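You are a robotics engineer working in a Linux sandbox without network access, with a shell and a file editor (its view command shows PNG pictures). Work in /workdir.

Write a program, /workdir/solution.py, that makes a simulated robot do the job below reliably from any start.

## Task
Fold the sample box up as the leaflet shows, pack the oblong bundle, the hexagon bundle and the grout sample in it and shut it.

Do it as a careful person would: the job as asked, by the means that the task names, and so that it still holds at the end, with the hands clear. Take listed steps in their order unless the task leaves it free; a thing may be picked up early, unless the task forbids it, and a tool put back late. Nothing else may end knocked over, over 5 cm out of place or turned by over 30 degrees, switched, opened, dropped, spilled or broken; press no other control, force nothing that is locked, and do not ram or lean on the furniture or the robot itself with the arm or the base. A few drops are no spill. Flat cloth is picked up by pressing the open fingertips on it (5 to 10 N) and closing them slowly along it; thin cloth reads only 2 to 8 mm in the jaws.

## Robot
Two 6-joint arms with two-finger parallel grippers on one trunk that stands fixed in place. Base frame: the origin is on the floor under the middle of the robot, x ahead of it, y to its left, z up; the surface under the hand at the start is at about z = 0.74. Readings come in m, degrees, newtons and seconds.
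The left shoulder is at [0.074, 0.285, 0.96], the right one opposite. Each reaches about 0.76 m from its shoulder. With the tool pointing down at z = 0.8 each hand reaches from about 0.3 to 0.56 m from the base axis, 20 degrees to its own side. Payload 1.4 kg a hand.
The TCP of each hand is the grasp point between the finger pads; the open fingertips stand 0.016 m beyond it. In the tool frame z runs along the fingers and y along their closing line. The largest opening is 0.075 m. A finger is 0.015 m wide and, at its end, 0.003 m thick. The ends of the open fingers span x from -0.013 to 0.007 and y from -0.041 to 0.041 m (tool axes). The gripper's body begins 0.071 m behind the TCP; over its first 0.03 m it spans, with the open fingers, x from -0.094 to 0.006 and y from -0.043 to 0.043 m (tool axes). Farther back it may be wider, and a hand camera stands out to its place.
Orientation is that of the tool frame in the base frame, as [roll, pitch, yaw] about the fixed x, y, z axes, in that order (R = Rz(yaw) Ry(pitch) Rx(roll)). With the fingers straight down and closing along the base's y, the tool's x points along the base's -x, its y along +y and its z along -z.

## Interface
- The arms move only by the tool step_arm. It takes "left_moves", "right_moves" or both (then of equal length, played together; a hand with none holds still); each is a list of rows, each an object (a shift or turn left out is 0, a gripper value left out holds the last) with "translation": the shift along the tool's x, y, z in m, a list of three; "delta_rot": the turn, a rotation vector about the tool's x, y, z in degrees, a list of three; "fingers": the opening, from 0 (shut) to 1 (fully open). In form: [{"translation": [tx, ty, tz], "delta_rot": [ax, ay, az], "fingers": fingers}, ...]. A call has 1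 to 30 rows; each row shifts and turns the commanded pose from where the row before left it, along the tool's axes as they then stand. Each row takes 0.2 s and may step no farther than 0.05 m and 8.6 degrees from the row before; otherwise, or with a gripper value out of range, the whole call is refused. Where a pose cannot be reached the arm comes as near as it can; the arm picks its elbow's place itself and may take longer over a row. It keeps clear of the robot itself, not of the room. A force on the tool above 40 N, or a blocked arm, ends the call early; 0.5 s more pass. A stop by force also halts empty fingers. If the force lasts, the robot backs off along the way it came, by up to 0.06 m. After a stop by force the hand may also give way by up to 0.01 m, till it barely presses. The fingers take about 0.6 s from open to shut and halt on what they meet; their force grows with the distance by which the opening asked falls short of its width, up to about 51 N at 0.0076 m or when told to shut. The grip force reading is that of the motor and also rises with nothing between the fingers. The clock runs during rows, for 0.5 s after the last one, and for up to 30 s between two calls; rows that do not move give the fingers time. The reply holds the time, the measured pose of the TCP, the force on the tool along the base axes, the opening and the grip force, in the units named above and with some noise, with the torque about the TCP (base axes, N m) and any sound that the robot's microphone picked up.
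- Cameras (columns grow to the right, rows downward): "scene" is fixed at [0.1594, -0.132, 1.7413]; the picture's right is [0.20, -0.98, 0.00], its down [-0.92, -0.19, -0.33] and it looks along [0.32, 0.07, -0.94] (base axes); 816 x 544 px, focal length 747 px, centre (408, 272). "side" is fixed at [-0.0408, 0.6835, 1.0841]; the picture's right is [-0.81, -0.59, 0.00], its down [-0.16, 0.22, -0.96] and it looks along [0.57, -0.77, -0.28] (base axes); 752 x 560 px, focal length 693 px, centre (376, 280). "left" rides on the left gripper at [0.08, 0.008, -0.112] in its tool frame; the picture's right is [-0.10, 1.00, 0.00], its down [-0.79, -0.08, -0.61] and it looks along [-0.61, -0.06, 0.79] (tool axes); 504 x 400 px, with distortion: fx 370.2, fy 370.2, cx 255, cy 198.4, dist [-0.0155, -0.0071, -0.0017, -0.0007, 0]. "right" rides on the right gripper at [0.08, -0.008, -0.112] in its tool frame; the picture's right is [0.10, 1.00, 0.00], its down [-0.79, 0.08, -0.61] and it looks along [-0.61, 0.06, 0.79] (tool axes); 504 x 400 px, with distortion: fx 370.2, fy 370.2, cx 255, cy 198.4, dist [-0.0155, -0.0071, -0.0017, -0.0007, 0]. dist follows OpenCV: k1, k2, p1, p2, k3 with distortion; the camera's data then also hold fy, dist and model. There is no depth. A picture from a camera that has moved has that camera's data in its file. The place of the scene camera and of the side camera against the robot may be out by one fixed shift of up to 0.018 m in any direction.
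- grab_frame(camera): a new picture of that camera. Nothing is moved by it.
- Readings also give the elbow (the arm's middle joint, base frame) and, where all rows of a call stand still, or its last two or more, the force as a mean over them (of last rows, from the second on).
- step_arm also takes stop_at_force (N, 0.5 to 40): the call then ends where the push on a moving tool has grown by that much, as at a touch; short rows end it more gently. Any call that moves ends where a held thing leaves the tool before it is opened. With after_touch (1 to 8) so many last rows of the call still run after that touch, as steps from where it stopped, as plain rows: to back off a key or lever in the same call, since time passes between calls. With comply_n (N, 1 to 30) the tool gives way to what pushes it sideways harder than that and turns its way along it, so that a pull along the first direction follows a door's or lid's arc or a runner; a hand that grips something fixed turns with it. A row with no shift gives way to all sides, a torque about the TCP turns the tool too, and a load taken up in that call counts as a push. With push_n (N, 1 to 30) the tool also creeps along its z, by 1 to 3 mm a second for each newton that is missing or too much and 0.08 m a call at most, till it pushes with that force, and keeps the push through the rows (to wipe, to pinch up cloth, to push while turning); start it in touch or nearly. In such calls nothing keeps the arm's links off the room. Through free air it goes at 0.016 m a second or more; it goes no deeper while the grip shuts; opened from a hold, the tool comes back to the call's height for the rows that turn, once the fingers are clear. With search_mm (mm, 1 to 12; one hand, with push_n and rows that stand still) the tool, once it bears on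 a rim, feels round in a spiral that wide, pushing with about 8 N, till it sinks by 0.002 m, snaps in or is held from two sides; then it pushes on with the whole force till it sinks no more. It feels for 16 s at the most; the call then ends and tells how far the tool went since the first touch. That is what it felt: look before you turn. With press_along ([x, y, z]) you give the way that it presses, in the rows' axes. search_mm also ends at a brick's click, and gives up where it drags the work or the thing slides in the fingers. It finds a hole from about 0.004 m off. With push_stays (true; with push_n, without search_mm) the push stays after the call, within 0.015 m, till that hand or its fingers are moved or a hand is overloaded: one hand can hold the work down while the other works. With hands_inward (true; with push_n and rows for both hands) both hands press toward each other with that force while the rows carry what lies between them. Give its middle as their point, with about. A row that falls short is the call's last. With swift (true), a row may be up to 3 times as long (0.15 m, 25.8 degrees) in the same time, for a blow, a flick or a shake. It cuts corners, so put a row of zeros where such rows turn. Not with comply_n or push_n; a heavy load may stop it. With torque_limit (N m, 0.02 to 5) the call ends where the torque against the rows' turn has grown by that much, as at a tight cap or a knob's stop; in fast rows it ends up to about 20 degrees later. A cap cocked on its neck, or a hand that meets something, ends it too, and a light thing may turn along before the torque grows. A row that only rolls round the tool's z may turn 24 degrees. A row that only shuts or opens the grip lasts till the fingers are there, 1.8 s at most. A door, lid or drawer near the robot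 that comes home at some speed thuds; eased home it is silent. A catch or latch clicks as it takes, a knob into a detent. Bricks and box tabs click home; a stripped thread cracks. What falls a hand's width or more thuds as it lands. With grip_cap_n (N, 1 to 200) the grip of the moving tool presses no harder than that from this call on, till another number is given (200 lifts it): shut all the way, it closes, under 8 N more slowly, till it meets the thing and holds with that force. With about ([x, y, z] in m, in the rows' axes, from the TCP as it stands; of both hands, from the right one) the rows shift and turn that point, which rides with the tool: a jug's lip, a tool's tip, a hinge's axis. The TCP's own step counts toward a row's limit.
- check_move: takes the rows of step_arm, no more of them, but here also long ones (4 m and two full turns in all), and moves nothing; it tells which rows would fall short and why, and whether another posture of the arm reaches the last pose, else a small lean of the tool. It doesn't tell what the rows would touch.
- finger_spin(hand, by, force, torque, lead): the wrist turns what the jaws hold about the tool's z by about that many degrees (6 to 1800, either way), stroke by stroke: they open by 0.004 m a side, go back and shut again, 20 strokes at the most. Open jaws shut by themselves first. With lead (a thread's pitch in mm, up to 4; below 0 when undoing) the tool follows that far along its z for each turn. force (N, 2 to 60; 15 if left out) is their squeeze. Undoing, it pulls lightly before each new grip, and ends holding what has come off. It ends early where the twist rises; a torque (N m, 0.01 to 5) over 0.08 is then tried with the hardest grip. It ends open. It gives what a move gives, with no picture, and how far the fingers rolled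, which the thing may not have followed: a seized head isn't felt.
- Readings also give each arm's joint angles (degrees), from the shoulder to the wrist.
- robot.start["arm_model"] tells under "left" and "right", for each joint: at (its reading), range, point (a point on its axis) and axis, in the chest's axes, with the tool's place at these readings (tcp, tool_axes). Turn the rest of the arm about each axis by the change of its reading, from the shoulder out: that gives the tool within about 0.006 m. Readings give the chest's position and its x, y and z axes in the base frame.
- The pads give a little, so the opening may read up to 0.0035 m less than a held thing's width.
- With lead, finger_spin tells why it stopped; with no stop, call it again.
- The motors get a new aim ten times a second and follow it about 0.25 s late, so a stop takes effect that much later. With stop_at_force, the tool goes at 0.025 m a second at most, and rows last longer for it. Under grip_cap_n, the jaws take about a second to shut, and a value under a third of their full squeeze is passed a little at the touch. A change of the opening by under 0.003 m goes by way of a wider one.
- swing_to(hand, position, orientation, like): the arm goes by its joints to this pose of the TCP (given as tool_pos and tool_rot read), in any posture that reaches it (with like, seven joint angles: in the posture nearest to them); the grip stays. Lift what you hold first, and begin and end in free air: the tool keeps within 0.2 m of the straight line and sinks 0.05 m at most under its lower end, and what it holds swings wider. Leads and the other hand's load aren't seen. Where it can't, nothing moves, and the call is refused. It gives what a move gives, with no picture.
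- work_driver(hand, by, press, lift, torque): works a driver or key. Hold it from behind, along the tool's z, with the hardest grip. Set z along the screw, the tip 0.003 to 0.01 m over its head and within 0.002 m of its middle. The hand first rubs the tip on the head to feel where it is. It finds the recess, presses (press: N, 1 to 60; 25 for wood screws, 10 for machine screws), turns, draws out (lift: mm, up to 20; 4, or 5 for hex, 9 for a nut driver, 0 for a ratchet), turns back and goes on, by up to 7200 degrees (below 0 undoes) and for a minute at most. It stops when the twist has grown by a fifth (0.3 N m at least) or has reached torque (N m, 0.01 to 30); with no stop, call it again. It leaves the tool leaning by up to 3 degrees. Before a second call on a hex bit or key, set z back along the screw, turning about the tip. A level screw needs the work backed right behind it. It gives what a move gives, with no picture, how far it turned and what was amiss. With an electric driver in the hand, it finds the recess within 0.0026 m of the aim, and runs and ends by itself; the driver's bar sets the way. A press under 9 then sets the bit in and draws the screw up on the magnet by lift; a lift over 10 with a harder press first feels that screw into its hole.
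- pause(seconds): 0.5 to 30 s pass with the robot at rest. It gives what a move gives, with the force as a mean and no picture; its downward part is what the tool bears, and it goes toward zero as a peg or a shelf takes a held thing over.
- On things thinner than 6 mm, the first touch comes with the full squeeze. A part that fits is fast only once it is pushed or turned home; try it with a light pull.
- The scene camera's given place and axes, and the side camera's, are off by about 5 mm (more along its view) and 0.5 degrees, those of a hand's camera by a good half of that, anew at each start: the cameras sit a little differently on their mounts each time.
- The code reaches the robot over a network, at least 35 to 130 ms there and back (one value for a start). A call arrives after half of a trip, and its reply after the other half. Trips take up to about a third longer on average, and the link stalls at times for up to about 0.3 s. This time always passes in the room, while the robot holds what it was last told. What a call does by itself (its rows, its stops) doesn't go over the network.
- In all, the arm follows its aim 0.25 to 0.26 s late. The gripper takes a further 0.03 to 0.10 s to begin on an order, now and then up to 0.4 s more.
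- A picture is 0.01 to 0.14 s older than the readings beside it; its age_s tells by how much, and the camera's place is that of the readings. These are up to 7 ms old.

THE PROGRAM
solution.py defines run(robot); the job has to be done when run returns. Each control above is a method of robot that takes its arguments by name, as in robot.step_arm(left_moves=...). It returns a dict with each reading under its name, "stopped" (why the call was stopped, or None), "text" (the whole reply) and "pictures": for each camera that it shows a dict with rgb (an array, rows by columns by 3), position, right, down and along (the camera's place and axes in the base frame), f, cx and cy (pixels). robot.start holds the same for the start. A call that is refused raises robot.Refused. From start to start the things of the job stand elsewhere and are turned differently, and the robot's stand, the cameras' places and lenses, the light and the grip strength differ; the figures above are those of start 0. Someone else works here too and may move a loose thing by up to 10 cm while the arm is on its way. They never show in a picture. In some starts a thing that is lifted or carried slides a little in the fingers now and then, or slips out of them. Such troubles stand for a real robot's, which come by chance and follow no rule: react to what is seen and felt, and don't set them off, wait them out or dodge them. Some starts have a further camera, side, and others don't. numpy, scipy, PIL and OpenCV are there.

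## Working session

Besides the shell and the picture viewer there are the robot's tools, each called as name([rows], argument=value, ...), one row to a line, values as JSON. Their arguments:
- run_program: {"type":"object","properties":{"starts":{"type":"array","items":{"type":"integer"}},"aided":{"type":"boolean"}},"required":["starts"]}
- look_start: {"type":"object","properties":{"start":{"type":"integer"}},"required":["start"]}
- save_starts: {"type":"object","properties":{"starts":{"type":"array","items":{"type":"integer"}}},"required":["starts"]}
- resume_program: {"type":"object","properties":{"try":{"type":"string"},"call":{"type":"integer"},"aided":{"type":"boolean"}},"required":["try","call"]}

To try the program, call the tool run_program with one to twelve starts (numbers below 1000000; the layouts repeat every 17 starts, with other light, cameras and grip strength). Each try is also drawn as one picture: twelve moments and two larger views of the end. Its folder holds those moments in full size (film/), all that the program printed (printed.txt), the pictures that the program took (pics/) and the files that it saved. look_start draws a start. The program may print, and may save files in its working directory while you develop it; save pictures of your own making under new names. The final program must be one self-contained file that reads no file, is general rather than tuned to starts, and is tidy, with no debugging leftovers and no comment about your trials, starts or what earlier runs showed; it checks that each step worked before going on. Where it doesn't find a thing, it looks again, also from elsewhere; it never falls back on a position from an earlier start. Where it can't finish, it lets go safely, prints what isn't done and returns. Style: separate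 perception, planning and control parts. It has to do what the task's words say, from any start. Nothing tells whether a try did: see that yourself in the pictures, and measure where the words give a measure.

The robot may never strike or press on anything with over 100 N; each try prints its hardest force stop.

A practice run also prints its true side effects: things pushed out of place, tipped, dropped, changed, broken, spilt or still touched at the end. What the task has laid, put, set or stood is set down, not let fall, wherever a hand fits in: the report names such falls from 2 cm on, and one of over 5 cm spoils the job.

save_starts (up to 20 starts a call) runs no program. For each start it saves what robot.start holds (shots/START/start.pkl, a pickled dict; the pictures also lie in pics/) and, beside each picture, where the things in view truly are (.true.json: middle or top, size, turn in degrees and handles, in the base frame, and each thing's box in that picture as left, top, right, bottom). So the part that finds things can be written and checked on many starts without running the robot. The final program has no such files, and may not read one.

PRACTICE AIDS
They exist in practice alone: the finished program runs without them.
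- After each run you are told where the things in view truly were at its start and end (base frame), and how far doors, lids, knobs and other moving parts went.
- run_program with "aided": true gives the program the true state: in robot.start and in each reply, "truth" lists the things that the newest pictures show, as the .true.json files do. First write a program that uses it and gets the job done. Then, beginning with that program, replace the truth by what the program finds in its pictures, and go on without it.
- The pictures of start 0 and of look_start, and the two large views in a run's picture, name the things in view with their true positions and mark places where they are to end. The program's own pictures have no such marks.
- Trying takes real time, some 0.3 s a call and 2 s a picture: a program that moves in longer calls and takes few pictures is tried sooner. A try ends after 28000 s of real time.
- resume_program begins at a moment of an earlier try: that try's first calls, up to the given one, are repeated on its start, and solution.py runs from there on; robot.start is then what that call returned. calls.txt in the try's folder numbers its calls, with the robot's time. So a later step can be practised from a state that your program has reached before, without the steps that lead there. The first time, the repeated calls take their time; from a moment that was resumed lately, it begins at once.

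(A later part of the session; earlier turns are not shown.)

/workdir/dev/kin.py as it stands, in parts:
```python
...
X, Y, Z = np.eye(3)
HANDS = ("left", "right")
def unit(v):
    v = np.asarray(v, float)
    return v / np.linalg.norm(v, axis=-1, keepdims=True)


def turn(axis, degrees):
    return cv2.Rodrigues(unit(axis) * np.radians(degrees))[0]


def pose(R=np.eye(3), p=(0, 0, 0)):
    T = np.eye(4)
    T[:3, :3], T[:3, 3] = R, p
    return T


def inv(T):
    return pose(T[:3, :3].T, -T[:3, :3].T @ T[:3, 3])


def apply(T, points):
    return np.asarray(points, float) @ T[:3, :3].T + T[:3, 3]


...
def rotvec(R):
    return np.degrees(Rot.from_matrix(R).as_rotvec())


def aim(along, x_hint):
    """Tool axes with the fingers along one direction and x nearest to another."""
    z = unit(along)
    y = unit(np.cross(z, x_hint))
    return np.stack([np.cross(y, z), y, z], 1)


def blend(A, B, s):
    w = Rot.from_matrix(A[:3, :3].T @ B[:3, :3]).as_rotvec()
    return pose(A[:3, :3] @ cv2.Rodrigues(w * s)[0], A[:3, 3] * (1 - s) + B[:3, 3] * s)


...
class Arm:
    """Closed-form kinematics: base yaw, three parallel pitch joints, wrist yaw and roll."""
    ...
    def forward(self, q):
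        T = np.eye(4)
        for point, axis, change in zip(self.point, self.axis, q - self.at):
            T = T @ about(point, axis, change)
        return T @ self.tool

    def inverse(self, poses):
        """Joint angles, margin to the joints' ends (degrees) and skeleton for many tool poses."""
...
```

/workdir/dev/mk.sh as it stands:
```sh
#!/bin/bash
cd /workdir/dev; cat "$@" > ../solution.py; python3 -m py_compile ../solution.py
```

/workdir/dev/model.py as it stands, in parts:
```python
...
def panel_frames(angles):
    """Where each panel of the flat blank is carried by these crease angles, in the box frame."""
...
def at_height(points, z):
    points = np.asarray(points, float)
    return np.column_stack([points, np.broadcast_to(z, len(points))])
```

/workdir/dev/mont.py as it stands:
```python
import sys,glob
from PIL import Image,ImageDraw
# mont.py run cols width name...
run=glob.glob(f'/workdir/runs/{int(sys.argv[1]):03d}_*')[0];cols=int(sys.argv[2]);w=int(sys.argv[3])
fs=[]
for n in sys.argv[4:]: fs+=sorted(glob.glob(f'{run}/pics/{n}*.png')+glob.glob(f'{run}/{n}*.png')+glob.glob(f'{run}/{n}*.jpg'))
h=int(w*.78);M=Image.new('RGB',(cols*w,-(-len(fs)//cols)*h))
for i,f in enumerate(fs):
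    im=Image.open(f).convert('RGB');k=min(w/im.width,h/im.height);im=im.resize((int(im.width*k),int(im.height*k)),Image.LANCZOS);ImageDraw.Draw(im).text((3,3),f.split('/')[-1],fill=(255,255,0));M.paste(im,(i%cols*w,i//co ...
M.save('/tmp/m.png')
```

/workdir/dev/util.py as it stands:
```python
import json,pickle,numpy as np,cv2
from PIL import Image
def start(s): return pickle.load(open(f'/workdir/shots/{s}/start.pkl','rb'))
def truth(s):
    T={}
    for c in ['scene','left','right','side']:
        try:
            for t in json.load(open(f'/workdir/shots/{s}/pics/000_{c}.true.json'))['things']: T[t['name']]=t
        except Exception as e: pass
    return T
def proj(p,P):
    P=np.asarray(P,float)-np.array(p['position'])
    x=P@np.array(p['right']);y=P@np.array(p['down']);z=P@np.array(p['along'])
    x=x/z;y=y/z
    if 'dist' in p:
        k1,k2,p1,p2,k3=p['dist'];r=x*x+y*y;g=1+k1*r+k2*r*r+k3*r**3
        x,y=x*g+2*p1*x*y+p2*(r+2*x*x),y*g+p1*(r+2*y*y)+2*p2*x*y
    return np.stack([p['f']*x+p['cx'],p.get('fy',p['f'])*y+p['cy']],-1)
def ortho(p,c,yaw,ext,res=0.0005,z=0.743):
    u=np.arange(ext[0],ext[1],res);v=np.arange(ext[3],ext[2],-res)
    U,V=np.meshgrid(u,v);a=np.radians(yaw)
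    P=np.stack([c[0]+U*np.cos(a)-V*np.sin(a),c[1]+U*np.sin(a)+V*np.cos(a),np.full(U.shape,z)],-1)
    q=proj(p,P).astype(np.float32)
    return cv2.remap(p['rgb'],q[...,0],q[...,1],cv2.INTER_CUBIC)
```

```bash
cd /workdir/dev; cat > see.py <<'E'


# ----------------------------------------------------------------------------- perception

TABLE = 0.74


class View:
    """One picture with its camera's data. 'tint' is log(red/blue): high on card, low on the table."""

    def __init__(self, name, picture, joints=None):
        self.name, self.joints, self.rgb = name, joints, picture["rgb"]
        axes = np.array([picture[k] for k in ("right", "down", "along")], float).T
        self.given = pose(Rot.from_matrix(axes).as_matrix(), picture["position"])
        self.f, self.centre = picture["f"], np.array([picture["cx"], picture["cy"]]) - 0.5
        self.focal = np.array([self.f, picture.get("fy", self.f)])
        self.dist = np.array(picture.get("dist", np.zeros(5)), float)
        self.size = np.array(self.rgb.shape[1::-1])
        smooth = cv2.GaussianBlur(self.rgb.astype(np.float32), (0, 0), 0.7)
        self.warmth = smooth[..., 0] - smooth[..., 2]
        self.tint = np.log(smooth[..., 0] + 12) - np.log(smooth[..., 2] + 12)
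        self.light = np.log(smooth.mean(2) + 12)

    def project(self, camera, points):
        local = (np.asarray(points, float) - camera[:3, 3]) @ camera[:3, :3]
        xy = np.clip(local[..., :2] / np.maximum(local[..., 2:], 1e-3), -1.5, 1.5)
        x, y = xy[..., 0], xy[..., 1]
        k1, k2, p1, p2, k3 = self.dist
        r = x * x + y * y
        gain = 1 + r * (k1 + r * (k2 + r * k3))
        bent = np.stack([x * gain + 2 * p1 * x * y + p2 * (r + 2 * x * x),
                         y * gain + p1 * (r + 2 * y * y) + 2 * p2 * x * y], -1)
        return bent * self.focal + self.centre, local[..., 2]

    def rays(self, camera, pixels):
        K = np.array([[self.focal[0], 0, self.centre[0]], [0, self.focal[1], self.centre[1]], [0, 0, 1]])
        xy = cv2.undistortPoints(np.asarray(pixels, float).reshape(-1, 1, 2), K, self.dist).reshape(-1, 2)
        return np.column_stack([xy, np.ones(len(xy))]) @ camera[:3, :3].T

    def holds(self, pixels, border=3):
        return ((pixels > border) & (pixels < self.size - 1 - border)).all(-1)

    @staticmethod
    def sample(image, pixels, outside=np.nan):
        pixels = np.asarray(pixels, np.float32)
        return cv2.remap(image, pixels[..., 0], pixels[..., 1], cv2.INTER_LINEAR,
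                         borderMode=cv2.BORDER_CONSTANT, borderValue=outside)


class Edges:
    """Points along all the edges of the blank's panels."""

    def __init__(self, spacing=0.004):
        self.names = list(PANELS)
        rings = [(i, PANELS[n][3]) for i, n in enumerate(self.names)] + [(0, s[::-1]) for s in SLOTS]
        rows = []
        for panel, ring in rings:
            for a, b in zip(ring, np.roll(ring, -1, 0)):
                count = int(np.linalg.norm(b - a) / spacing)
                t = unit(b - a + 1e-12)
                rows += [(panel, *(a + (b - a) * (i + 0.5) / count), t[1], -t[0]) for i in range(count)]
        rows = np.array(rows)
        self.panel, self.point, self.out = rows[:, 0].astype(int), rows[:, 1:3], rows[:, 3:5]
        self.hulls = []
        for name in self.names:
            hull = cv2.convexHull(np.float32(PANELS[name][3]))[:, 0].astype(float)
            normal = unit(np.roll(hull, -1, 0) - hull)[:, ::-1] * [1, -1]
            self.hulls.append((normal, (normal * hull).sum(1)))
        beyond = self.point + 0.0007 * self.out
        self.neighbour = np.full(len(rows), -1)
        for i in range(len(self.names)):
            self.neighbour[self.inside(i, beyond) & (self.panel != i)] = i
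        self.carried_by = {}
        for crease in CREASES:
            family = {crease}
            for name, (parent, *_) in PANELS.items():
                if parent in family:
                    family.add(name)
            self.carried_by[crease] = np.array([n in family for n in self.names])

    def inside(self, panel, points, margin=0.0):
        normal, offset = self.hulls[panel]
        return (points @ normal.T - offset < margin).all(-1)

    def first_hits(self, frames, eye, targets, skip=None):
        """For rays from the eye through the targets: the first panel met (or -1) and at what share of the way."""
        share, which = np.full(len(targets), np.inf), np.full(len(targets), -1)
        for i, frame in enumerate(frames):
            back = inv(frame)
            e, d = apply(back, eye), (targets - eye) @ back[:3, :3].T
            for z in (0.0, CARD):
                s = (z - e[2]) / np.where(np.abs(d[:, 2]) < 1e-9, 1e-9, d[:, 2])
                at = e[:2] + s[:, None] * d[:, :2]
                hit = (s > 0) & (s < share) & self.inside(i, at)
                if skip is not None:
                    hit &= skip != i
                share[hit], which[hit] = s[hit], i
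        return which, share


EDGES = Edges()


class Belief:
    """Gaussian estimate (mm, degrees) of the box's place, its creases and the errors of arms and cameras."""

    PLAY = np.array([0.4, 0.3, 0.5, 0.7, 0.9, 0.7])

    def __init__(self, arms, mounts):
        self.arms, self.mounts = arms, mounts
        spreads = {"box": [300, 300, 90]}
        spreads.update({crease: [0.2] for crease in CREASES})
        spreads.update({camera: [12, 12, 12, 0.6, 0.6, 0.6] for camera in ("scene", "side")})
        for hand in HANDS:
            spreads.update({hand + " offset": [1.5, 2, 2, 3.5, 3.5, 4], hand + " play": self.PLAY,
                            hand + " mount": [2.5, 2.5, 2.5, 0.3, 0.3, 0.3]})
        self.part, count = {}, 0
        for name, spread in spreads.items():
            self.part[name] = slice(count, count + len(spread))
            count += len(spread)
        self.mean = np.zeros(count)
        self.cov = np.diag(np.concatenate(list(spreads.values())) ** 2.0)

    def get(self, name, x=None):
        return (self.mean if x is None else x)[self.part[name]]

    def spread(self, name):
        return np.sqrt(np.diag(self.cov)[self.part[name]])

    def reset(self, name, value, spread):
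        s = self.part[name]
        self.mean[s], self.cov[s, :], self.cov[:, s] = value, 0, 0
        self.cov[s, s] = np.diag(np.broadcast_to(spread, s.stop - s.start) ** 2.0)

    def loosen(self, name, spread):
        s = self.part[name]
        self.cov[s, s] += np.diag(np.broadcast_to(spread, s.stop - s.start) ** 2.0)

    def arm_moved(self, hand, kept):
        s = self.part[hand + " play"]
        self.mean[s] *= kept
        self.cov[s, :] *= kept
        self.cov[:, s] *= kept
        self.loosen(hand + " play", self.PLAY * np.sqrt(1 - kept ** 2))

    def box(self, x=None):
        px, py, yaw = self.get("box", x)
        return pose(turn(Z, yaw), [px / 1000, py / 1000, TABLE])

    def angle(self, crease):
        return float(self.get(crease)[0])

    def angles(self, x=None):
        return {crease: float(self.get(crease, x)[0]) for crease in CREASES}

    def frames(self, x=None):
        box = self.box(x)
        return [box @ frame for frame in panel_frames(self.angles(x)).values()]

    def joint_error(self, hand, x=None):
        return self.get(hand + " offset", x) + self.get(hand + " play", x)

    def camera(self, view, x=None):
        if view.name not in HANDS:
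            fix = self.get(view.name, x)
            return pose(cv2.Rodrigues(np.radians(fix[3:]))[0] @ view.given[:3, :3], view.given[:3, 3] + fix[:3] / 1000)
        return self.arms[view.name].forward(view.joints + self.joint_error(view.name, x)) @ self.mount(view.name, x)

    def mount(self, hand, x=None):
        fix, given = self.get(hand + " mount", x), self.mounts[hand]
        return pose(cv2.Rodrigues(np.radians(fix[3:]))[0] @ given[:3, :3], given[:3, 3] + fix[:3] / 1000)

    def slopes(self, view, x, points, pulls, panels):
        """How each residual changes with the estimate, given how it changes ('pulls') as its point moves."""
        J = np.zeros((len(points), len(x)))
        moment = np.cross(points, pulls)

        def spin(origin, axes):
            return np.radians(moment @ axes.T + pulls @ np.cross(origin, axes).T)

        if panels is not None:
            J[:, self.part["box"]] = np.column_stack([pulls[:, :2] / 1000, spin(self.box(x)[:3, 3], Z[None])])
            frames = dict(zip(PANELS, self.frames(x)))
            for crease in CREASES:
                _, point, axis, _ = PANELS[crease]
                turning = spin(apply(frames[crease], [*point, CARD / 2]), (frames[crease][:3, :3] @ axis)[None])
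                J[:, self.part[crease]] = turning * EDGES.carried_by[crease][panels, None]
        eye = self.camera(view, x)[:3, 3]
        if view.name in HANDS:
            arm, joints = self.arms[view.name], view.joints + self.joint_error(view.name, x)
            J[:, self.part[view.name + " offset"]] = J[:, self.part[view.name + " play"]] = -spin(*arm.axes(joints))
            axes = arm.forward(joints)[:3, :3].T
            J[:, self.part[view.name + " mount"]] = -np.column_stack([pulls @ axes.T / 1000, spin(eye, axes)])
        else:
            J[:, self.part[view.name]] = -np.column_stack([pulls / 1000, spin(eye, np.eye(3))])
        return J

    def solve(self, x, J, residual, weight):
        """One Gauss-Newton step from x against the prior; gives the new estimate and its covariance."""
        prior = np.linalg.inv(self.cov)
        cov = np.linalg.inv(prior + (J.T * weight) @ J)
        return x - cov @ (prior @ (x - self.mean) + J.T @ (weight * residual)), (cov + cov.T) / 2

    def surprise(self, x):
        return float((x - self.mean) @ np.linalg.solve(self.cov, x - self.mean))


class Outline:
    """The edges of the box that a view should show, for one estimate."""

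    def __init__(self, belief, view, x, hidden=None):
        camera, frames = belief.camera(view, x), np.array(belief.frames(x))
        eye, F = camera[:3, 3], frames[EDGES.panel]
        local = np.einsum("nji,nj->ni", F[:, :3, :3], eye - F[:, :3, 3])
        cut_seen = ((local[:, :2] - EDGES.point) * EDGES.out).sum(1) > 0
        height = np.where(cut_seen == (local[:, 2] > CARD / 2), 0.0, CARD)
        carry = lambda v: np.einsum("nij,nj->ni", F[:, :3, :3], v)
        points = carry(at_height(EDGES.point, height)) + F[:, :3, 3]
        along = carry(at_height(EDGES.out[:, ::-1] * [-1, 1], 0))
        across = unit(np.cross(along, points - eye))
        middle = carry(at_height(EDGES.point - 0.002 * EDGES.out, CARD / 2)) + F[:, :3, 3]
        across *= np.sign(((points - middle) * across).sum(1))[:, None]
        pixels, depth = view.project(camera, points)
        step = view.project(camera, points + 0.001 * along)[0] - pixels
        keep = view.holds(pixels, -30) & (depth > 0.03) & (np.linalg.norm(step, axis=1) > 0.3 * view.f * 0.001 / depth)
        if hidden is not None:
            keep[keep] &= ~hidden(eye, points[keep])
        index = np.flatnonzero(keep)
        share = EDGES.first_hits(frames, eye, points[index] + 0.0003 * across[index], EDGES.panel[index])[1]
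        index = index[share > 1 - 0.002 / depth[index]]
        self.index, self.points, self.pixels, self.panel = index, points[index], pixels[index], EDGES.panel[index]
        self.scale = view.f * 0.001 / depth[index]
        normal = unit(step[index][:, ::-1] * [1, -1])
        moved = view.project(camera, self.points + 0.001 * across[index])[0] - self.pixels
        self.normal = normal * np.sign((moved * normal).sum(1))[:, None]
        self.pulls = across[index] * np.abs((moved * normal).sum(1))[:, None] * 1000
        reach = np.maximum(0.0025, 0.003 / self.scale)[:, None]
        self.behind, share = EDGES.first_hits(frames, eye, self.points + reach * across[index], self.panel)
        self.gap = (share - 1) * depth[index]
        self.rim = self.behind < 0
        self.density = np.linalg.norm(step[index], axis=1) * 4


def find_rims(view, outline, reach):
    """Along each edge point's normal, the offset (px) to the nearest step from card to table."""
    span = int(np.ceil(reach.max())) + 3
    s = np.arange(-span, span + 0.01, 0.5)
    line = outline.pixels[:, None] + outline.normal[:, None] * s[None, :, None]
    warmth, tint = view.sample(view.warmth, line), view.sample(view.tint, line)
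    drop = np.where((tint[:, :-12] > 0.15) & (tint[:, 12:] < -0.12), warmth[:, 5:-7] - warmth[:, 7:-5], 0)
    return best_peaks(np.nan_to_num(drop), s[6:-6], reach, 4)


def best_peaks(strength, s, reach, least):
    peak = np.zeros(strength.shape, bool)
    peak[:, 1:-1] = (strength[:, 1:-1] >= strength[:, :-2]) & (strength[:, 1:-1] > strength[:, 2:])
    score = strength * (peak & (strength > least) & (np.abs(s) <= reach[:, None])) * np.exp(-(s / reach[:, None]) ** 2)
    i, k = np.arange(len(score)), np.clip(score.argmax(1), 1, len(s) - 2)
    a, b, c = strength[i, k - 1], strength[i, k], strength[i, k + 1]
    offset = s[k] + np.clip((a - c) / np.minimum(a - 2 * b + c, -1e-6), -1, 1) * (s[1] - s[0]) / 2
    return offset, score[i, k] > 0


def refine(belief, view, x, reaches, hidden):
    """Pull the box's edges onto the picture's, searching ever nearer; gives estimate, covariance and support."""
    cov, support = belief.cov, 0.0
    for reach in reaches:
        outline = Outline(belief, view, x, hidden)
        if len(outline.index) < 5:
            break
        J = belief.slopes(view, x, outline.points, outline.pulls, outline.panel)
        offset, found = find_rims(view, outline, np.full(len(J), float(reach)))
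        found &= outline.rim
        noise = 1.2 + 0.5 * outline.scale + 0.25 * reach
        base = found * np.minimum(1, outline.density / 5) / noise ** 2
        left = offset
        for width in (0.6 * reach, 0.3 * reach, 0.2 * reach):
            new, cov = belief.solve(x, J, -offset, base / (1 + (left / max(width, 0.7)) ** 2))
            left = offset - J @ (new - x)
        x, support = new, float((found * np.minimum(1, outline.density / 5) * (np.abs(left) < 1.0)).sum())
    return x, cov, support


def rough_guesses(belief, view, hidden, count=3, trials=1500):
    """Estimates drawn from the belief under which the box's outline best parts card from table."""
    outline = Outline(belief, view, belief.mean, hidden)
    rim = np.flatnonzero(outline.rim)
    if len(rim) < 10:
        return []
    rim = rim[::max(1, len(rim) // 150)]
    points, camera = outline.points[rim], belief.camera(view)
    depth = (points - camera[:3, 3]) @ camera[:3, 2]
    flow = []
    for k in (0, 1):
        slope = (outline.pixels[rim, k] - view.centre[k]) / view.f
        pulls = view.f * (camera[:3, k] - slope[:, None] * camera[:3, 2]) / depth[:, None]
        flow.append(belief.slopes(view, belief.mean, points, pulls, outline.panel[rim]))
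    flow = np.stack(flow, -1)
    root = np.linalg.cholesky(belief.cov)
    doubt = np.sqrt((np.einsum("nxk,xy->nyk", flow, root) ** 2).sum((1, 2))).mean()
    if doubt < 3:
        return []
    kind = (view.tint > 0.2).astype(np.float32) - (view.tint < -0.15)
    random, guesses = np.random.default_rng(0), np.zeros((1, len(root)))
    for shrink in (1.0, 0.4, 0.15):
        gap = max(2.0, 0.3 * doubt * shrink)
        blurred = cv2.GaussianBlur(kind, (0, 0), gap / 2)
        draws = guesses[random.integers(len(guesses), size=trials)] + shrink * random.normal(size=(trials, len(root)))
        pixels = outline.pixels[rim] + np.einsum("nxk,tx->tnk", flow, draws @ root.T)
        inner, outer = (view.sample(blurred, pixels + s * gap * outline.normal[rim], 0) for s in (-1, 1))
        guesses = draws[np.argsort(-np.minimum(inner, -outer).clip(0).sum(1))[:12]]
    return list(belief.mean + guesses[:count] @ root.T)


def fit_box(belief, view, hidden=None, least=25):
    """Update the belief from one view. Tells whether enough of the box's edges were matched."""
    starts = [belief.mean] + rough_guesses(belief, view, hidden)
    fits = [refine(belief, view, x, (14, 9, 6, 4, 3), hidden) for x in starts]
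    x, cov, support = max(fits, key=lambda fit: fit[2] - 0.5 * belief.surprise(fit[0]))
    if support - 0.5 * belief.surprise(x) < least:
        return False
    belief.mean, belief.cov = x, cov
    return True


def top_view(view, camera, image, height, step, outside=0):
    """The image laid onto a level plane in front of the robot; rows follow y, columns x."""
    xs, ys = np.arange(0.0, 0.95, step), np.arange(-0.65, 0.75, step)
    grid = np.stack([*np.meshgrid(xs, ys), np.full((len(ys), len(xs)), height)], -1)
    return view.sample(image, view.project(camera, grid)[0], outside), grid


def find_blank(belief, view):
    """Search the whole table for the flat blank; gives (x mm, y mm, yaw) and the share of it that was seen."""
    step, half = 0.005, 76
    tint, grid = top_view(view, belief.camera(view), view.tint, TABLE, step)
    kind = np.pad((tint > 0.25).astype(np.float32) - (tint < -0.15), half)
    best = (-np.inf, None)
    for yaw in range(-180, 180, 3):
        shape = np.zeros((2 * half + 1,) * 2, np.uint8)
        for *_, ring in PANELS.values():
            cv2.fillPoly(shape, [np.int32(16 * (ring @ turn(Z, yaw)[:2, :2].T / step + half))], 1, shift=4)
        pattern = 2.0 * shape - cv2.dilate(shape, np.ones((9, 9)))
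        score = cv2.matchTemplate(kind, np.float32(pattern), cv2.TM_CCORR) / np.abs(pattern).sum()
        at = np.unravel_index(score.argmax(), score.shape)
        best = max(best, (score[at], (*(1000 * grid[at][:2]), yaw)), key=lambda b: b[0])
    return best[1], best[0]
E
cat > ctl.py <<'E'


# ----------------------------------------------------------------------------- control

STIFFNESS = np.radians([80.0, 80.0, 80.0, 10.0, 10.0, 10.0])
FRICTION_LAG = np.array([0.3, 0.8, 0.6, 0.6, 0.5, 0.5])


class Step:
    """A true pose for the tool, the force it is to exert there (at a point given in tool axes) and its opening."""

    def __init__(self, tool, force=(0, 0, 0), at=(0, 0, 0.016), fingers=None):
        self.tool, self.force, self.at, self.fingers = tool, np.array(force, float), np.array(at, float), fingers


class Hand:
    """One arm: turns true poses into commands, making up for its joints' offsets, friction and softness."""

    def __init__(self, name, arm, reading):
        self.name, self.arm = name, arm
        self.read(reading)
        self.command, self.aimed, self.way = self.reading, self.joints, np.zeros(6)
        self.lag = np.array([-FRICTION_LAG, FRICTION_LAG])
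        self.trim = np.zeros(6)
        self.last = None

    def read(self, reply):
        angles = Rot.from_euler("xyz", reply[self.name + "_tool_rot"], degrees=True)
        self.reading = pose(angles.as_matrix(), reply[self.name + "_tool_pos"])
        self.joints = self.arm.inverse(self.reading)[0][0]
        self.width, self.force = reply[self.name + "_width"], np.array(reply[self.name + "_force"])

    def load(self, joints, step):
        """The joints' deflection (degrees) that exerts the step's force."""
        points, axes = self.arm.axes(joints)
        return np.cross(axes, apply(step.tool, step.at) - points) @ step.force / STIFFNESS

    def row(self, step, error):
        true = self.arm.inverse(step.tool)[0][0]
        joints = true - error
        change = joints - self.aimed
        self.way = np.clip(self.way + change / 0.15, -1, 1)
        self.trim *= np.exp(-np.abs(change) / 3)
        self.aimed, self.last = joints, step
        lead = self.lag[0] + (self.lag[1] - self.lag[0]) * (self.way + 1) / 2
        limits = self.arm.range
        goal = np.clip(joints + lead + self.trim + self.load(true, step), limits[:, 0] + 0.3, limits[:, 1] - 0.3)
        return self.arm.forward(goal)


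class Rig:
    """The robot with what it believes: moves both arms along true poses and takes pictures."""

    def __init__(self, robot):
        self.robot, start = robot, robot.start
        chest = pose(np.array(start["chest axes"]).T, start["chest position"])
        self.hands = {h: Hand(h, Arm(start["arm_model"][h], chest), start) for h in HANDS}
        self.cameras = list(start["pictures"])
        mounts = {h: inv(self.hands[h].reading) @ View(h, start["pictures"][h]).given for h in HANDS}
        self.belief = Belief({h: self.hands[h].arm for h in HANDS}, mounts)
        self.heard = ""

    def tool(self, name):
        hand = self.hands[name]
        return hand.arm.forward(hand.joints + self.belief.joint_error(name))

    def view(self, camera, picture=None):
        picture = picture or self.robot.grab_frame(camera=camera)["pictures"][camera]
        view = View(camera, picture)
        if camera in HANDS:
            view.joints = self.hands[camera].arm.inverse(view.given @ inv(self.belief.mounts[camera]))[0][0]
        return view

    def _fill(self, name, steps, speed):
        """Steps at the rows' pace, blended between the given ones."""
        hand, out = self.hands[name], []
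        before = hand.last or Step(self.tool(name))
        for step in steps:
            way = np.linalg.norm(step.tool[:3, 3] - before.tool[:3, 3])
            angle = np.linalg.norm(rotvec(before.tool[:3, :3].T @ step.tool[:3, :3]))
            push = np.linalg.norm(step.force - before.force)
            count = int(np.ceil(max(way / (0.2 * speed), angle / min(7.0, 2.5 + 40 * speed), push / 4, 1) - 1e-6))
            for s in (np.arange(count) + 1) / count:
                out.append(Step(blend(before.tool, step.tool, s), before.force * (1 - s) + step.force * s,
                                step.at if step.force.any() else before.at, step.fingers))
            before = step
        return out

    def move(self, speed=0.15, options=None, **ways):
        """Move one hand or both through their steps. Tells whether the move ran to its end."""
        steps = {name: self._fill(name, [s if isinstance(s, Step) else Step(s) for s in
                                         (way if isinstance(way, list) else [way])], speed)
                 for name, way in ways.items()}
        count = max(map(len, steps.values()))
        goals, before = {}, {name: self.hands[name].joints for name in steps}
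        for name, way in steps.items():
            way += way[-1:] * (count - len(way))
            hand, error = self.hands[name], self.belief.joint_error(name)
            goals[name] = [(hand.row(step, error), step.fingers) for step in way]
        done = self._send(goals, options or {})
        for name in steps:
            self.belief.arm_moved(name, float(np.exp(-np.abs(self.hands[name].joints - before[name]).max() / 40)))
        return done

    def _send(self, goals, options):
        rows = {name: [] for name in goals}
        for goal in zip(*goals.values()):
            deltas = [inv(self.hands[name].command) @ T for name, (T, _) in zip(goals, goal)]
            parts = int(max(max(np.linalg.norm(D[:3, 3]) / 0.049, np.linalg.norm(rotvec(D[:3, :3])) / 8.5) for D in deltas)) + 1
            for name, (T, fingers) in zip(goals, goal):
                hand = self.hands[name]
                origin = hand.command
                for i in range(parts):
                    target = blend(origin, T, (i + 1) / parts)
                    D, hand.command = inv(hand.command) @ target, target
                    rows[name].append({"translation": D[:3, 3].tolist(), "delta_rot": rotvec(D[:3, :3]).tolist()})
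                    if fingers is not None:
                        rows[name][-1]["fingers"] = float(fingers)
        for first in range(0, len(next(iter(rows.values()))), 30):
            reply = self.robot.step_arm(**{n + "_moves": r[first:first + 30] for n, r in rows.items()}, **options)
            self.note(reply)
            if reply["stopped"]:
                for name in goals:
                    self.forget_command(name)
                return False
        return True

    def note(self, reply):
        self.heard += str(reply.get("sound", ""))
        for hand in self.hands.values():
            hand.read(reply)

    def forget_command(self, name):
        hand = self.hands[name]
        hand.command, hand.aimed, hand.way, hand.last = hand.reading, hand.joints, np.zeros(6), None
        hand.trim = np.zeros(6)

    def learn_friction(self, name):
        """After a free move: what each joint still lacks tells its friction in the direction it came from."""
        hand = self.hands[name]
        lack = np.clip(hand.aimed - hand.joints + hand.trim, -0.6, 0.6)
        hand.lag += 0.3 * lack * np.array([hand.way < -0.99, hand.way > 0.99])
        hand.trim -= 0.3 * lack * (np.abs(hand.way) > 0.99)

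    def miss(self, name, point=(0, 0, 0.016)):
        return apply(self.hands[name].last.tool, point) - apply(self.tool(name), point)

    def settle(self, *names, within=0.0015, tries=3):
        """Nudge the joints that rest off their aim until the fingertips are where they were sent."""
        for _ in range(tries):
            goals = {}
            for name in names:
                if np.linalg.norm(self.miss(name)) > within:
                    hand, error = self.hands[name], self.belief.joint_error(name)
                    hand.row(hand.last, error)
                    lack = hand.aimed - hand.joints
                    lack = np.clip(lack, -1, 1) * (np.abs(lack) > 0.08)
                    same = np.sign(lack) * hand.way > 0.5
                    hand.trim += np.where(same, lack, 0.3 * lack)
                    hand.way = np.where(same | (lack == 0), hand.way, np.clip(hand.way + 1.4 * np.sign(lack), -1, 1))
                    goals[name] = [(hand.row(hand.last, error), None)]
            if not goals:
                return
            self._send(goals, {})
E
cat > devh.py <<'E'

import pickle, time
np.set_printoptions(precision=1,suppress=True,linewidth=200)
LOG=open('log.txt','w',buffering=1)
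def print(*a): LOG.write(' '.join(map(str,a))+'\n')
TN={'front wall':'front','wall top':'top','inner wall':'inner','back wall':'back','lid flap':'flap','lid':'lid'}
for a,b in(('left','near'),('right','far')): TN.update({a+' side':b,a+' front ear':b+' front ear',a+' back ear':b+' back ear',a+' lid wing':b+' wing'})
class Spy:
    """dev wrapper: counts calls, keeps truth and a record"""
    def __init__(s,robot):
        s.robot=robot;s.start=robot.start;s.Refused=robot.Refused;s.n=0;s.T={};s.fresh={};s.r=robot.start;s.note(robot.start);s.rig=None;s.pics=0
    def note(s,r):
        s.fresh={}
        for t in r.get('truth') or []:
            n=t['name'].replace('sample box ','');s.T[TN.get(n,n)]=t;s.fresh[TN.get(n,n)]=t
    def __getattr__(s,k):
        def f(**kw):
            r=getattr(s.robot,k)(**kw);s.n+=1
            if r.get('pictures'): s.note(r)
            if 'time_s' in r: s.r=r
            known=('time_s','tool_pos','tool_rot','force','torque','width','joint','elbow','chest','taken')
            extra=[l for l in r['text'].split('\n') if not any(k in l.split(':')[0] for k in known)]
            if extra or r['stopped']: print('  >>',s.n,r['stopped'],extra)
            return r
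        return f
def status(rig,tag='',*hands):
    B=inv(rig.belief.box())
    for h in hands or HANDS:
        H=rig.hands[h]
        if H.last is None: continue
        print(f"{rig.robot.n} t={rig.robot.r['time_s']} {tag} {h[0]} tip",1000*apply(B@rig.tool(h),[0,0,.016]),'miss',1000*B[:3,:3]@rig.miss(h),'dq',H.aimed-H.joints,'F',B[:3,:3]@H.force,'w %.1f'%(1000*H.width))
def overlay(belief,view,hidden=None):
    im=view.rgb.copy();o=Outline(belief,view,belief.mean,hidden)
    for p,r in zip(o.pixels,o.rim): cv2.circle(im,tuple(np.round(p).astype(int).tolist()),0,(255,0,0) if r else (0,255,0),-1)
    return im
def record(rig,view,before,ok,hidden=None):
    spy=rig.robot;b=rig.belief
    pickle.dump(dict(view={k:v for k,v in view.__dict__.items() if k in('name','joints','rgb','given','f','centre','focal','dist','size')},before=before,after=(b.mean,b.cov),truth=spy.fresh,hands={h:(H.joints,H.width,H.way) for h,H in rig.hands.items()},mounts=b.mounts),open(f'v{spy.n:03d}_{view.name}.pkl','wb'))
    cv2.imwrite(f'o{spy.n:03d}_{view.name}.jpg',overlay(b,view,hidden)[...,::-1],[cv2.IMWRITE_JPEG_QUALITY,92])
    t=spy.fresh.get('sample box')
    ang=' '.join(f"{''.join(w[0] for w in c.split()) if ' ' in c else c}={b.angle(c):.0f}"+(f"/{spy.fresh[c]['now']:.0f}" if c in spy.fresh else '') for c in CREASES if abs(b.angle(c))>1.5 or abs(spy.fresh.get(c,{}).get('now',0))>1.5)
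    print(spy.n,'LOOK',view.name,'ok' if ok else 'NO',b.get('box'),(t['centre'][:2],t['yaw'],t['tilt']) if t else '',ang)
def look(rig,*cams,cheat=True):
    for c in cams:
        v=rig.view(c);b=rig.belief
        if cheat:
            for k,t in rig.robot.fresh.items():
                if k in CREASES: b.reset(k,t['now'],0.3)
        before=(b.mean.copy(),b.cov.copy());ok=fit_box(b,v);record(rig,v,before,ok)
def lean(az,tilt):
    a,t=np.radians(az),np.radians(tilt)
    return np.array([-np.cos(a)*np.sin(t),-np.sin(a)*np.sin(t),-np.cos(t)])
def tipat(rig,p,along,xh,tip=(0,0,0.016)):
    B=rig.belief.box();R=B[:3,:3]@aim(along,xh)
    return pose(R,apply(B,p)-R@tip)
def begin(robot):
    rig=Rig(Spy(robot));b=rig.belief
    v=rig.view('scene',robot.start['pictures']['scene'])
    at,sc=find_blank(b,v);print('blank',at,sc);b.reset('box',at,[15,15,2]);print(fit_box(b,v),b.get('box'))
    for h in HANDS:
        v=rig.view(h,robot.start['pictures'][h]);before=(b.mean.copy(),b.cov.copy());record(rig,v,before,fit_box(b,v))
    return rig
E
cat > t1.py <<'E'
from util import *
import os,time;os.chdir('/tmp')
for f in('kin','model','see','ctl','devh'): exec(open(f'/workdir/dev/{f}.py').read())
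del print
class F: Refused=Exception
for s in range(17):
    r=F();r.start=start(s);t=time.time();rig=Rig(r);b=rig.belief
    v=rig.view('scene',r.start['pictures']['scene']);at,sc=find_blank(b,v);b.reset('box',at,[15,15,2]);ok=[fit_box(b,v)]
    ims=[cv2.resize(overlay(b,v),(600,400))]
    for h in HANDS:
        v=rig.view(h,r.start['pictures'][h]);ok.append(fit_box(b,v));ims.append(overlay(b,v))
    T=truth(s)['sample box'];print(s,'%.2f'%sc,ok,b.get('box')-[T['centre'][0]*1000,T['centre'][1]*1000,T['yaw']],b.get('left offset'),b.get('right offset'),'%.1fs'%(time.time()-t))
E
python3 t1.py
```

```text
0 0.55 [True, True, True] [-0.2  2.6 -0.7] [-0.5  1.6 -0.3  2.1  0.4 -1.6] [ 1.1 -0.6 -0.8 -0.   0.7  2.7] 6.0s
1 0.94 [True, True, True] [3.  1.8 0.2] [ 0.1 -0.  -0.   1.   2.4 -0.1] [ 0.   0.7  0.2 -0.2  0.3  0.8] 4.2s
2 0.87 [True, True, True] [-2.2  1.  -0.3] [-0.1  1.9 -0.1  1.8  3.5 -2.1] [ 0.8 -0.9 -0.5 -0.6 -0.4  1.8] 5.1s
3 0.92 [True, True, True] [ 5.1  0.  -0.3] [ 0.2 -1.1  0.7 -1.7  0.6 -3.8] [-0.  -0.1 -0.7 -0.1  0.5  0.4] 4.2s
4 0.84 [True, True, True] [ 5.7 12.3  0.8] [ 0.6  0.9  0.3 -0.6  2.9 -0.1] [-0.1 -0.4 -0.4 -0.5 -2.2  1.3] 3.9s
5 0.49 [True, True, True] [3.6 0.2 0.4] [-0.1  0.3  0.4 -0.8  1.3  0.3] [-0.1  0.2  0.2  0.3 -0.1  2.2] 5.1s
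6 0.65 [True, True, True] [ 5.8 -3.3 -0.7] [-0.1  0.6  0.5 -1.5 -0.2 -3.1] [-0.2  0.5 -0.3 -0.9  0.6  0.1] 4.3s
7 0.85 [True, True, True] [ 0.9 -4.3 -0.2] [ 0.1 -1.2 -0.4 -1.4 -2.9 -2.4] [ 0.4 -0.1 -0.   1.2  0.6 -6.3] 3.7s
8 0.78 [True, True, True] [ 9.5 -3.  -0.3] [ 0.4 -0.7  0.4 -1.9  1.1  1.3] [ 0.   0.2 -0.3 -0.3  1.5 -0.1] 4.5s
9 0.95 [True, True, True] [ 1.7 -0.2  0.6] [-0.4  0.5  0.7 -1.2 -0.2  1.2] [-0.4  0.3 -0.1  1.4 -0.4  2. ] 5.3s
10 0.71 [True, True, True] [ 8.5  0.3 -0.5] [-0.1  0.5 -0.5 -2.2  0.2 -0.4] [-0.5  0.5 -0.1  0.3 -0.2  2.9] 4.3s
11 0.50 [True, True, True] [-2.1 -0.1  0.4] [ 0.  -0.   0.9 -0.9 -0.8  2.1] [ 0.8  0.3 -0.4  2.   3.  -0.5] 4.8s
12 0.87 [True, True, True] [-5.5 -5.4  0.2] [-0.3 -0.6  0.4  0.6 -0.3 -1.5] [-0.  -1.6 -0.4  2.   0.4 -0.6] 5.8s
13 0.89 [True, True, True] [-7.3 -3.1 -0.2] [0.8 0.1 0.4 0.7 1.3 2.5] [ 0.2  0.8  0.7  2.4 -0.2  0.9] 6.1s
14 0.75 [True, True, True] [-8.3  1.1 -0.4] [-0.7 -1.3 -0.7 -0.6  0.6  2.6] [-1.  -1.4 -0.1  2.8 -1.1 -1.3] 5.9s
15 0.58 [True, True, True] [-0.8 -6.4  0.1] [-0.8  0.6 -0.2  0.8 -1.2 -3.1] [-0.9 -1.1 -1.   1.8 -0.3  0.3] 4.6s
16 0.74 [True, True, True] [ 13.7 -13.9  -0.2] [-0.2  0.1  0.5 -2.7  0.3 -3.9] [-0.9  1.3  0.7 -0.2  3.8  2.2] 5.5s
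```

```bash
cd /workdir; cat > dev/e3.py <<'E'
def run(robot):
    rig=begin(robot);b=rig.belief
    for i,(vl,vr,tl,xh) in enumerate([(0.16,-0.1,0,-X),(0.2,-0.14,15,turn(Z,40)@-X),(0.15,-0.1,15,turn(Z,-40)@-X)]):
        rig.move(left=tipat(rig,[-0.04,vl,0.12],lean(120,tl),xh),right=tipat(rig,[-0.04,vr,0.12],lean(-120,tl),xh))
        for h in HANDS: rig.learn_friction(h)
        status(rig,'cal');look(rig,'left','right')
    B=b.box();D=lambda *v:B[:3,:3]@np.array(v,float)
    L=lambda z:tipat(rig,[0.02,0.035,z],lean(110,22),turn(Z,110)@X)
    tip=np.array([0,0.0375,0.016])
    def R(u,z,tilt=15):
        R_=aim(lean(180,tilt),-Y);s=-np.sign(R_[0,1])
        return tipat(rig,[u,-0.04,z],lean(180,tilt),-Y,tip*[1,s,1]),tip*[1,s,1]
    def S(u,z,f=(0,0,0),tilt=15):
        T,at=R(u,z,tilt);return Step(T,D(*f),at)
    rig.move(left=L(0.08),right=S(-0.15,0.08));rig.move(left=L(0.02),right=S(-0.15,0.02));status(rig,'hover');look(rig,'left','right')
    rig.settle('left','right');status(rig,'settled');look(rig,'left','right')
    rig.move(0.04,left=[L(0.003),Step(L(0.003),[0,0,-15])],right=[S(-0.149,0),S(-0.149,0,(0,0,-2))]);status(rig,'down');look(rig,'right')
    rig.move(0.02,right=[S(-0.1425,0,(1,0,-1.5)),S(-0.1425,0,(5,0,-1.5))]);status(rig,'push');look(rig,'right')
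    def arc(a,f=4,r=0.051,ft=0.0,tilt=15):
        c,s=np.cos(np.radians(a)),np.sin(np.radians(a))
        return S(-0.0915-r*c,r*s,(f*c+ft*s,0,-f*s+ft*c),tilt)
    rig.move(0.05,right=[arc(a,5,ft=.5) for a in (0,8,16,24)]);status(rig,'arc24','right');look(rig,'right','side')
    rig.move(0.05,right=[arc(a,4,ft=.5) for a in (32,40,50)]);status(rig,'arc50','right');look(rig,'right','side')
    rig.move(0.05,right=[arc(50,0),S(-0.155,0.04)]);status(rig,'off','right');look(rig,'right','side')
    rig.move(0.05,right=[S(-0.155,0.003),S(-0.13,0.003)]);status(rig,'under','right');look(rig,'right','side')
E
dev/mk.sh kin.py model.py see.py ctl.py devh.py e3.py
```

```text
(no output)
```

run_program(starts=[9], aided=true)

```text
start 9: the program ran to its end; ended at 53 s after 34 calls; force stops 0; side effects: sample box is still touched; picture: runs/005_start9/film.png
truly, at the start (base frame, m): sample box middle [0.431, -0.001, 0.741], turned 9.0 degrees; oblong bundle middle [0.42, -0.293, 0.75], turned 106.0 degrees; sample box inside top [0.43, 0.001, 0.743], turned 9.0 degrees; hexagon bundle middle [0.314, -0.195, 0.75], turned 2.0 degrees; grout sample middle [0.696, -0.176, 0.755], turned 122.0 degrees; sample box left back ear middle [0.298, 0.086, 0.741], turned to 0.0 degrees (shut 90.0, open 0.0); sample box left side middle [0.315, -0.02, 0.741], turned to 0.0 degrees (shut 90.0, open 0.0); sample box left front ear middle [0.333, -0.126, 0.741], turned to -0.0 degrees (shut 90.0, open 0.0); sample box back wall middle [0.413, 0.105, 0.741], turned to -0.0 degrees (shut 90.0, open 0.0); sample box left lid wing middle [0.291, 0.192, 0.741], turned to 0.0 degrees (shut 90.0, open 0.0); sample box inner wall middle [0.457, -0.163, 0.741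], turned to -0.0 degrees (shut 90.0, open 0.0); sample box wall top middle [0.453, -0.135, 0.741], turned to -0.0 degrees (shut 90.0, open 0.0); sample box front wall middle [0.448, -0.106, 0.741], turned to -0.0 degrees (shut 90.0, open 0.0); sample box lid middle [0.397, 0.206, 0.741], turned to 0.0 degrees (shut 90.0, open 0.0); sample box right back ear middle [0.529, 0.124, 0.741], turned to 0.0 degrees (shut 90.0, open 0.0); sample box right side middle [0.546, 0.019, 0.741], turned to 0.0 degrees (shut 90.0, open 0.0)
truly, at the end (base frame, m): sample box middle [0.432, 0.0, 0.741], turned 10.0 degrees; oblong bundle middle [0.42, -0.293, 0.75], turned 106.0 degrees; sample box inside top [0.432, 0.001, 0.743], turned 10.0 degrees; hexagon bundle middle [0.314, -0.195, 0.75], turned 2.0 degrees; grout sample middle [0.696, -0.176, 0.755], turned 122.0 degrees; sample box left side middle [0.317, -0.02, 0.742], turned to 0.4 degrees (shut 90.0, open 0.0); sample box back wall middle [0.414, 0.105, 0.741], turned to 0.1 degrees (shut 90.0, open 0.0); sample box left front ear middle [0.335, -0.126, 0.742], turned to -0.0 degrees (shut 90.0, open 0.0); sample box right side middle [0.548, 0.019, 0.742], turned to 0.1 degrees (shut 90.0, open 0.0); sample box right back ear middle [0.529, 0.125, 0.742], turned to 0.1 degrees (shut 90.0, open 0.0); sample box front wall middle [0.45, -0.106, 0.742], turned to 0.0 degrees (shut 90.0, open 0.0); sample box left back ear middle [0.299, 0.085, 0.742], turned to 0.1 degrees (shut 90.0, open 0.0); sample box wall top middle [0.455, -0.135, 0.742], turned to -0.0 degrees (shut 90.0, open 0.0); sample box lid middle [0.397, 0.206, 0.742], turned to -0.1 degrees (shut 90.0, open 0.0); sample box inner wall middle [0.46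, -0.163, 0.742], turned to -0.0 degrees (shut 90.0, open 0.0); sample box right front ear middle [0.565, -0.087, 0.742], turned to -0.0 degrees (shut 90.0, open 0.0)
truly, parts that move: sample box left back ear turns from 90 (shut) to 0 (open) degrees: 0 at the start, 0 to 0.1 on the way, 0.1 at the end; sample box left side turns from 90 (shut) to 0 (open) degrees: 0 at the start, 0 to 0.4 on the way, 0.4 at the end; sample box left front ear turns from 90 (shut) to 0 (open) degrees: -0 at the start, -0 to -0 on the way, -0 at the end; sample box back wall turns from 90 (shut) to 0 (open) degrees: -0 at the start, -0 to 0.1 on the way, 0.1 at the end; sample box left lid wing turns from 90 (shut) to 0 (open) degrees: 0 at the start, 0 to 0 on the way, 0 at the end; sample box inner wall turns from 90 (shut) to 0 (open) degrees: -0 at the start, -0 to -0 on the way, -0 at the end; sample box wall top turns from 90 (shut) to 0 (open) degrees: -0 at the start, -0 to -0 on the way, -0 at the end; sample box front wall turns from 90 (shut) to 0 (open) degrees: -0 at the start, -0 to -0 on the way, 0 at the end
```

```bash
cd /workdir; cat runs/005*/log.txt | cut -c1-170;  python3 dev/mont.py 5 4 500 'o02[3-9]' 'o03' 'o04'
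```

```text
blank (np.float64(435.0), np.float64(5.551115123125783e-13), 9) 0.9508888113432673
True [435.    2.4   9.6]
0 LOOK left ok [434.1  -0.9   9.6] ([0.431, -0.001], 9.0, 0) 
0 LOOK right ok [432.7  -1.2   9.6] ([0.431, -0.001], 9.0, 0) 
1 t=7.2 cal l tip [-42.4 160.3 118.1] miss [ 2.4 -0.3  1.9] dq [-0.2  0.2 -0.7  0.4 -0.1 -0.1] F [-1.5  0.9  0.2] w 75.1
1 t=7.2 cal r tip [ -39.8 -100.6  117.7] miss [-0.2  0.6  2.3] dq [ 0.1  0.3 -1.   1.   0.1  0.1] F [-3.3 -1.2 -0.6] w 75.1
2 LOOK left ok [431.7  -0.6   9.6] ([0.431, -0.001], 9.0, 0) 
3 LOOK right ok [425.1  -3.9   9.3] ([0.431, -0.001], 9.0, 0) 
4 t=12.6 cal l tip [-42.2 200.7 119. ] miss [ 2.2 -0.7  1. ] dq [ 0.   0.2 -0.4  0.   0.  -0.2] F [ 2.5 -1.   0.8] w 75.1
4 t=12.6 cal r tip [ -40.8 -138.2  117.4] miss [ 0.8 -1.8  2.6] dq [-0.2 -0.2 -0.4  0.1 -0.  -0.2] F [1.1 0.7 0.4] w 75.1
5 LOOK left ok [428.1  -5.4   9.1] ([0.431, -0.001], 9.0, 0) 
6 LOOK right ok [425.7  -6.2   8.9] ([0.431, -0.001], 9.0, 0) 
7 t=18.1 cal l tip [-41.4 149.2 118.8] miss [1.4 0.8 1.2] dq [-0.2 -0.3  0.3 -0.4  0.1 -0.1] F [-2.3  2.5  0.3] w 75.1
7 t=18.1 cal r tip [-39.5 -98.8 119.9] miss [-0.5 -1.2  0.1] dq [ 0.1 -0.3  0.  -0.   0.1 -0.1] F [3.9 0.9 0.3] w 75.1
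8 LOOK left ok [425.6  -6.    8.9] ([0.431, -0.001], 9.0, 0) 
9 LOOK right ok [424.6  -6.7   8.8] ([0.431, -0.001], 9.0, 0) 
11 t=26.4 hover l tip [17.5 36.4 16.7] miss [ 2.5 -1.4  3.3] dq [-0.4  0.1 -1.   0.8 -0.6  1.1] F [-1.6  2.3  1.1] w 75.1
11 t=26.4 hover r tip [-113.7  -43.2   28. ] miss [-0.   3.2  1.7] dq [-0.1 -0.3 -0.3  0.3 -1.   0.1] F [-0.6 -0.5  1. ] w 75.1
12 LOOK left ok [424.5  -6.5   8.8] ([0.431, -0.001], 9.0, 0) 
13 LOOK right ok [423.5  -7.2   8.8] ([0.431, -0.001], 9.0, 0) 
16 t=31.5 settled l tip [21.7 35.6 19.1] miss [-0.5 -0.2  0.9] dq [ 0.3 -0.  -0.2  0.4  0.6  0.1] F [-1.   0.7  0.6] w 75.1
16 t=31.5 settled r tip [-111.7  -37.3   31. ] miss [-0.8 -2.5 -1.3] dq [ 0.   0.1  0.3 -0.1  0.4 -0.3] F [ 0.9  1.4 -1.1] w 75.1
17 LOOK left ok [423.4  -7.2   8.8] ([0.431, -0.001], 9.0, 0) 
18 LOOK right ok [423.1  -6.6   8.7] ([0.431, -0.001], 9.0, 0) 
19 t=35.2 down l tip [17.7 37.6  0.3] miss [ 2.3 -2.6  2.7] dq [ 0.2 -0.1 -0.5  0.   0.5 -0.1] F [-0.3 -0.7 15.8] w 75.0
19 t=35.2 down r tip [-113.8  -37.2   15.9] miss [ 1.  -2.8 -6.1] dq [-0.2  1.2  0.1 -0.9  0.4 -0.5] F [-1.4 -0.6  7.5] w 75.0
20 LOOK right ok [423.   -6.6   8.7] ([0.431, -0.001], 9.0, 0) 
21 t=37.7 push l tip [18.1 37.7  0.1] miss [ 2.  -2.7  2.9] dq [ 0.2 -0.2 -0.4  0.   0.2 -0.1] F [ 0.2 -0.5 14.5] w 75.0
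21 t=37.7 push r tip [-101.   -38.    17.5] miss [-5.3 -2.  -7.8] dq [ 0.1  1.2  0.1  0.1 -0.4  0.1] F [-7.  -0.   5.1] w 75.1
22 LOOK right ok [422.8  -6.8   8.6] ([0.432, 0.0], 10.0, 0) 
23 t=41.2 arc24 r tip [-77.3 -28.8  42.4] miss [-24.6 -11.2 -12. ] dq [ 0.8  0.4  1.6  3.  -1.1  0.8] F [-0.3  1.6 -0.5] w 75.1
24 LOOK right ok [423.   -6.5   8.6] ([0.432, 0.0], 10.0, 0) 
25 LOOK side ok [423.   -5.7   8.9] ([0.432, 0.0], 10.0, 0) 
26 t=44.9 arc50 r tip [-71.4 -32.9  52.3] miss [-16.7  -7.1  -3.5] dq [ 0.4 -0.1  0.2  3.8 -0.9  0.4] F [-1.5 -1.6 -1.3] w 75.1
27 LOOK right ok [423.   -5.6   8.9] ([0.432, 0.0], 10.0, 0) 
28 LOOK side ok [423.   -5.5   8.9] ([0.432, 0.0], 10.0, 0) 
29 t=48.2 off r tip [-121.2  -38.7   48.6] miss [ 2.4 -1.3  1.1] dq [-0.3 -0.2  0.1 -0.3  0.3 -0.1] F [ 2.   0.9 -0.8] w 75.1
30 LOOK right ok [423.3  -5.5   8.9] ([0.432, 0.0], 10.0, 0) 
31 LOOK side ok [423.3  -5.5   8.9] ([0.432, 0.0], 10.0, 0) 
32 t=52.0 under r tip [-119.5  -41.7   11.7] miss [25.7  1.7  1. ] dq [-1.1  0.7 -0.3 -4.9  2.8 -1.6] F [-6.8 -0.7  6.9] w 75.1
33 LOOK right ok [423.5  -5.5   8.9] ([0.432, 0.0], 10.0, 0) 
34 LOOK side ok [423.5  -5.5   8.9] ([0.432, 0.0], 10.0, 0) 
```

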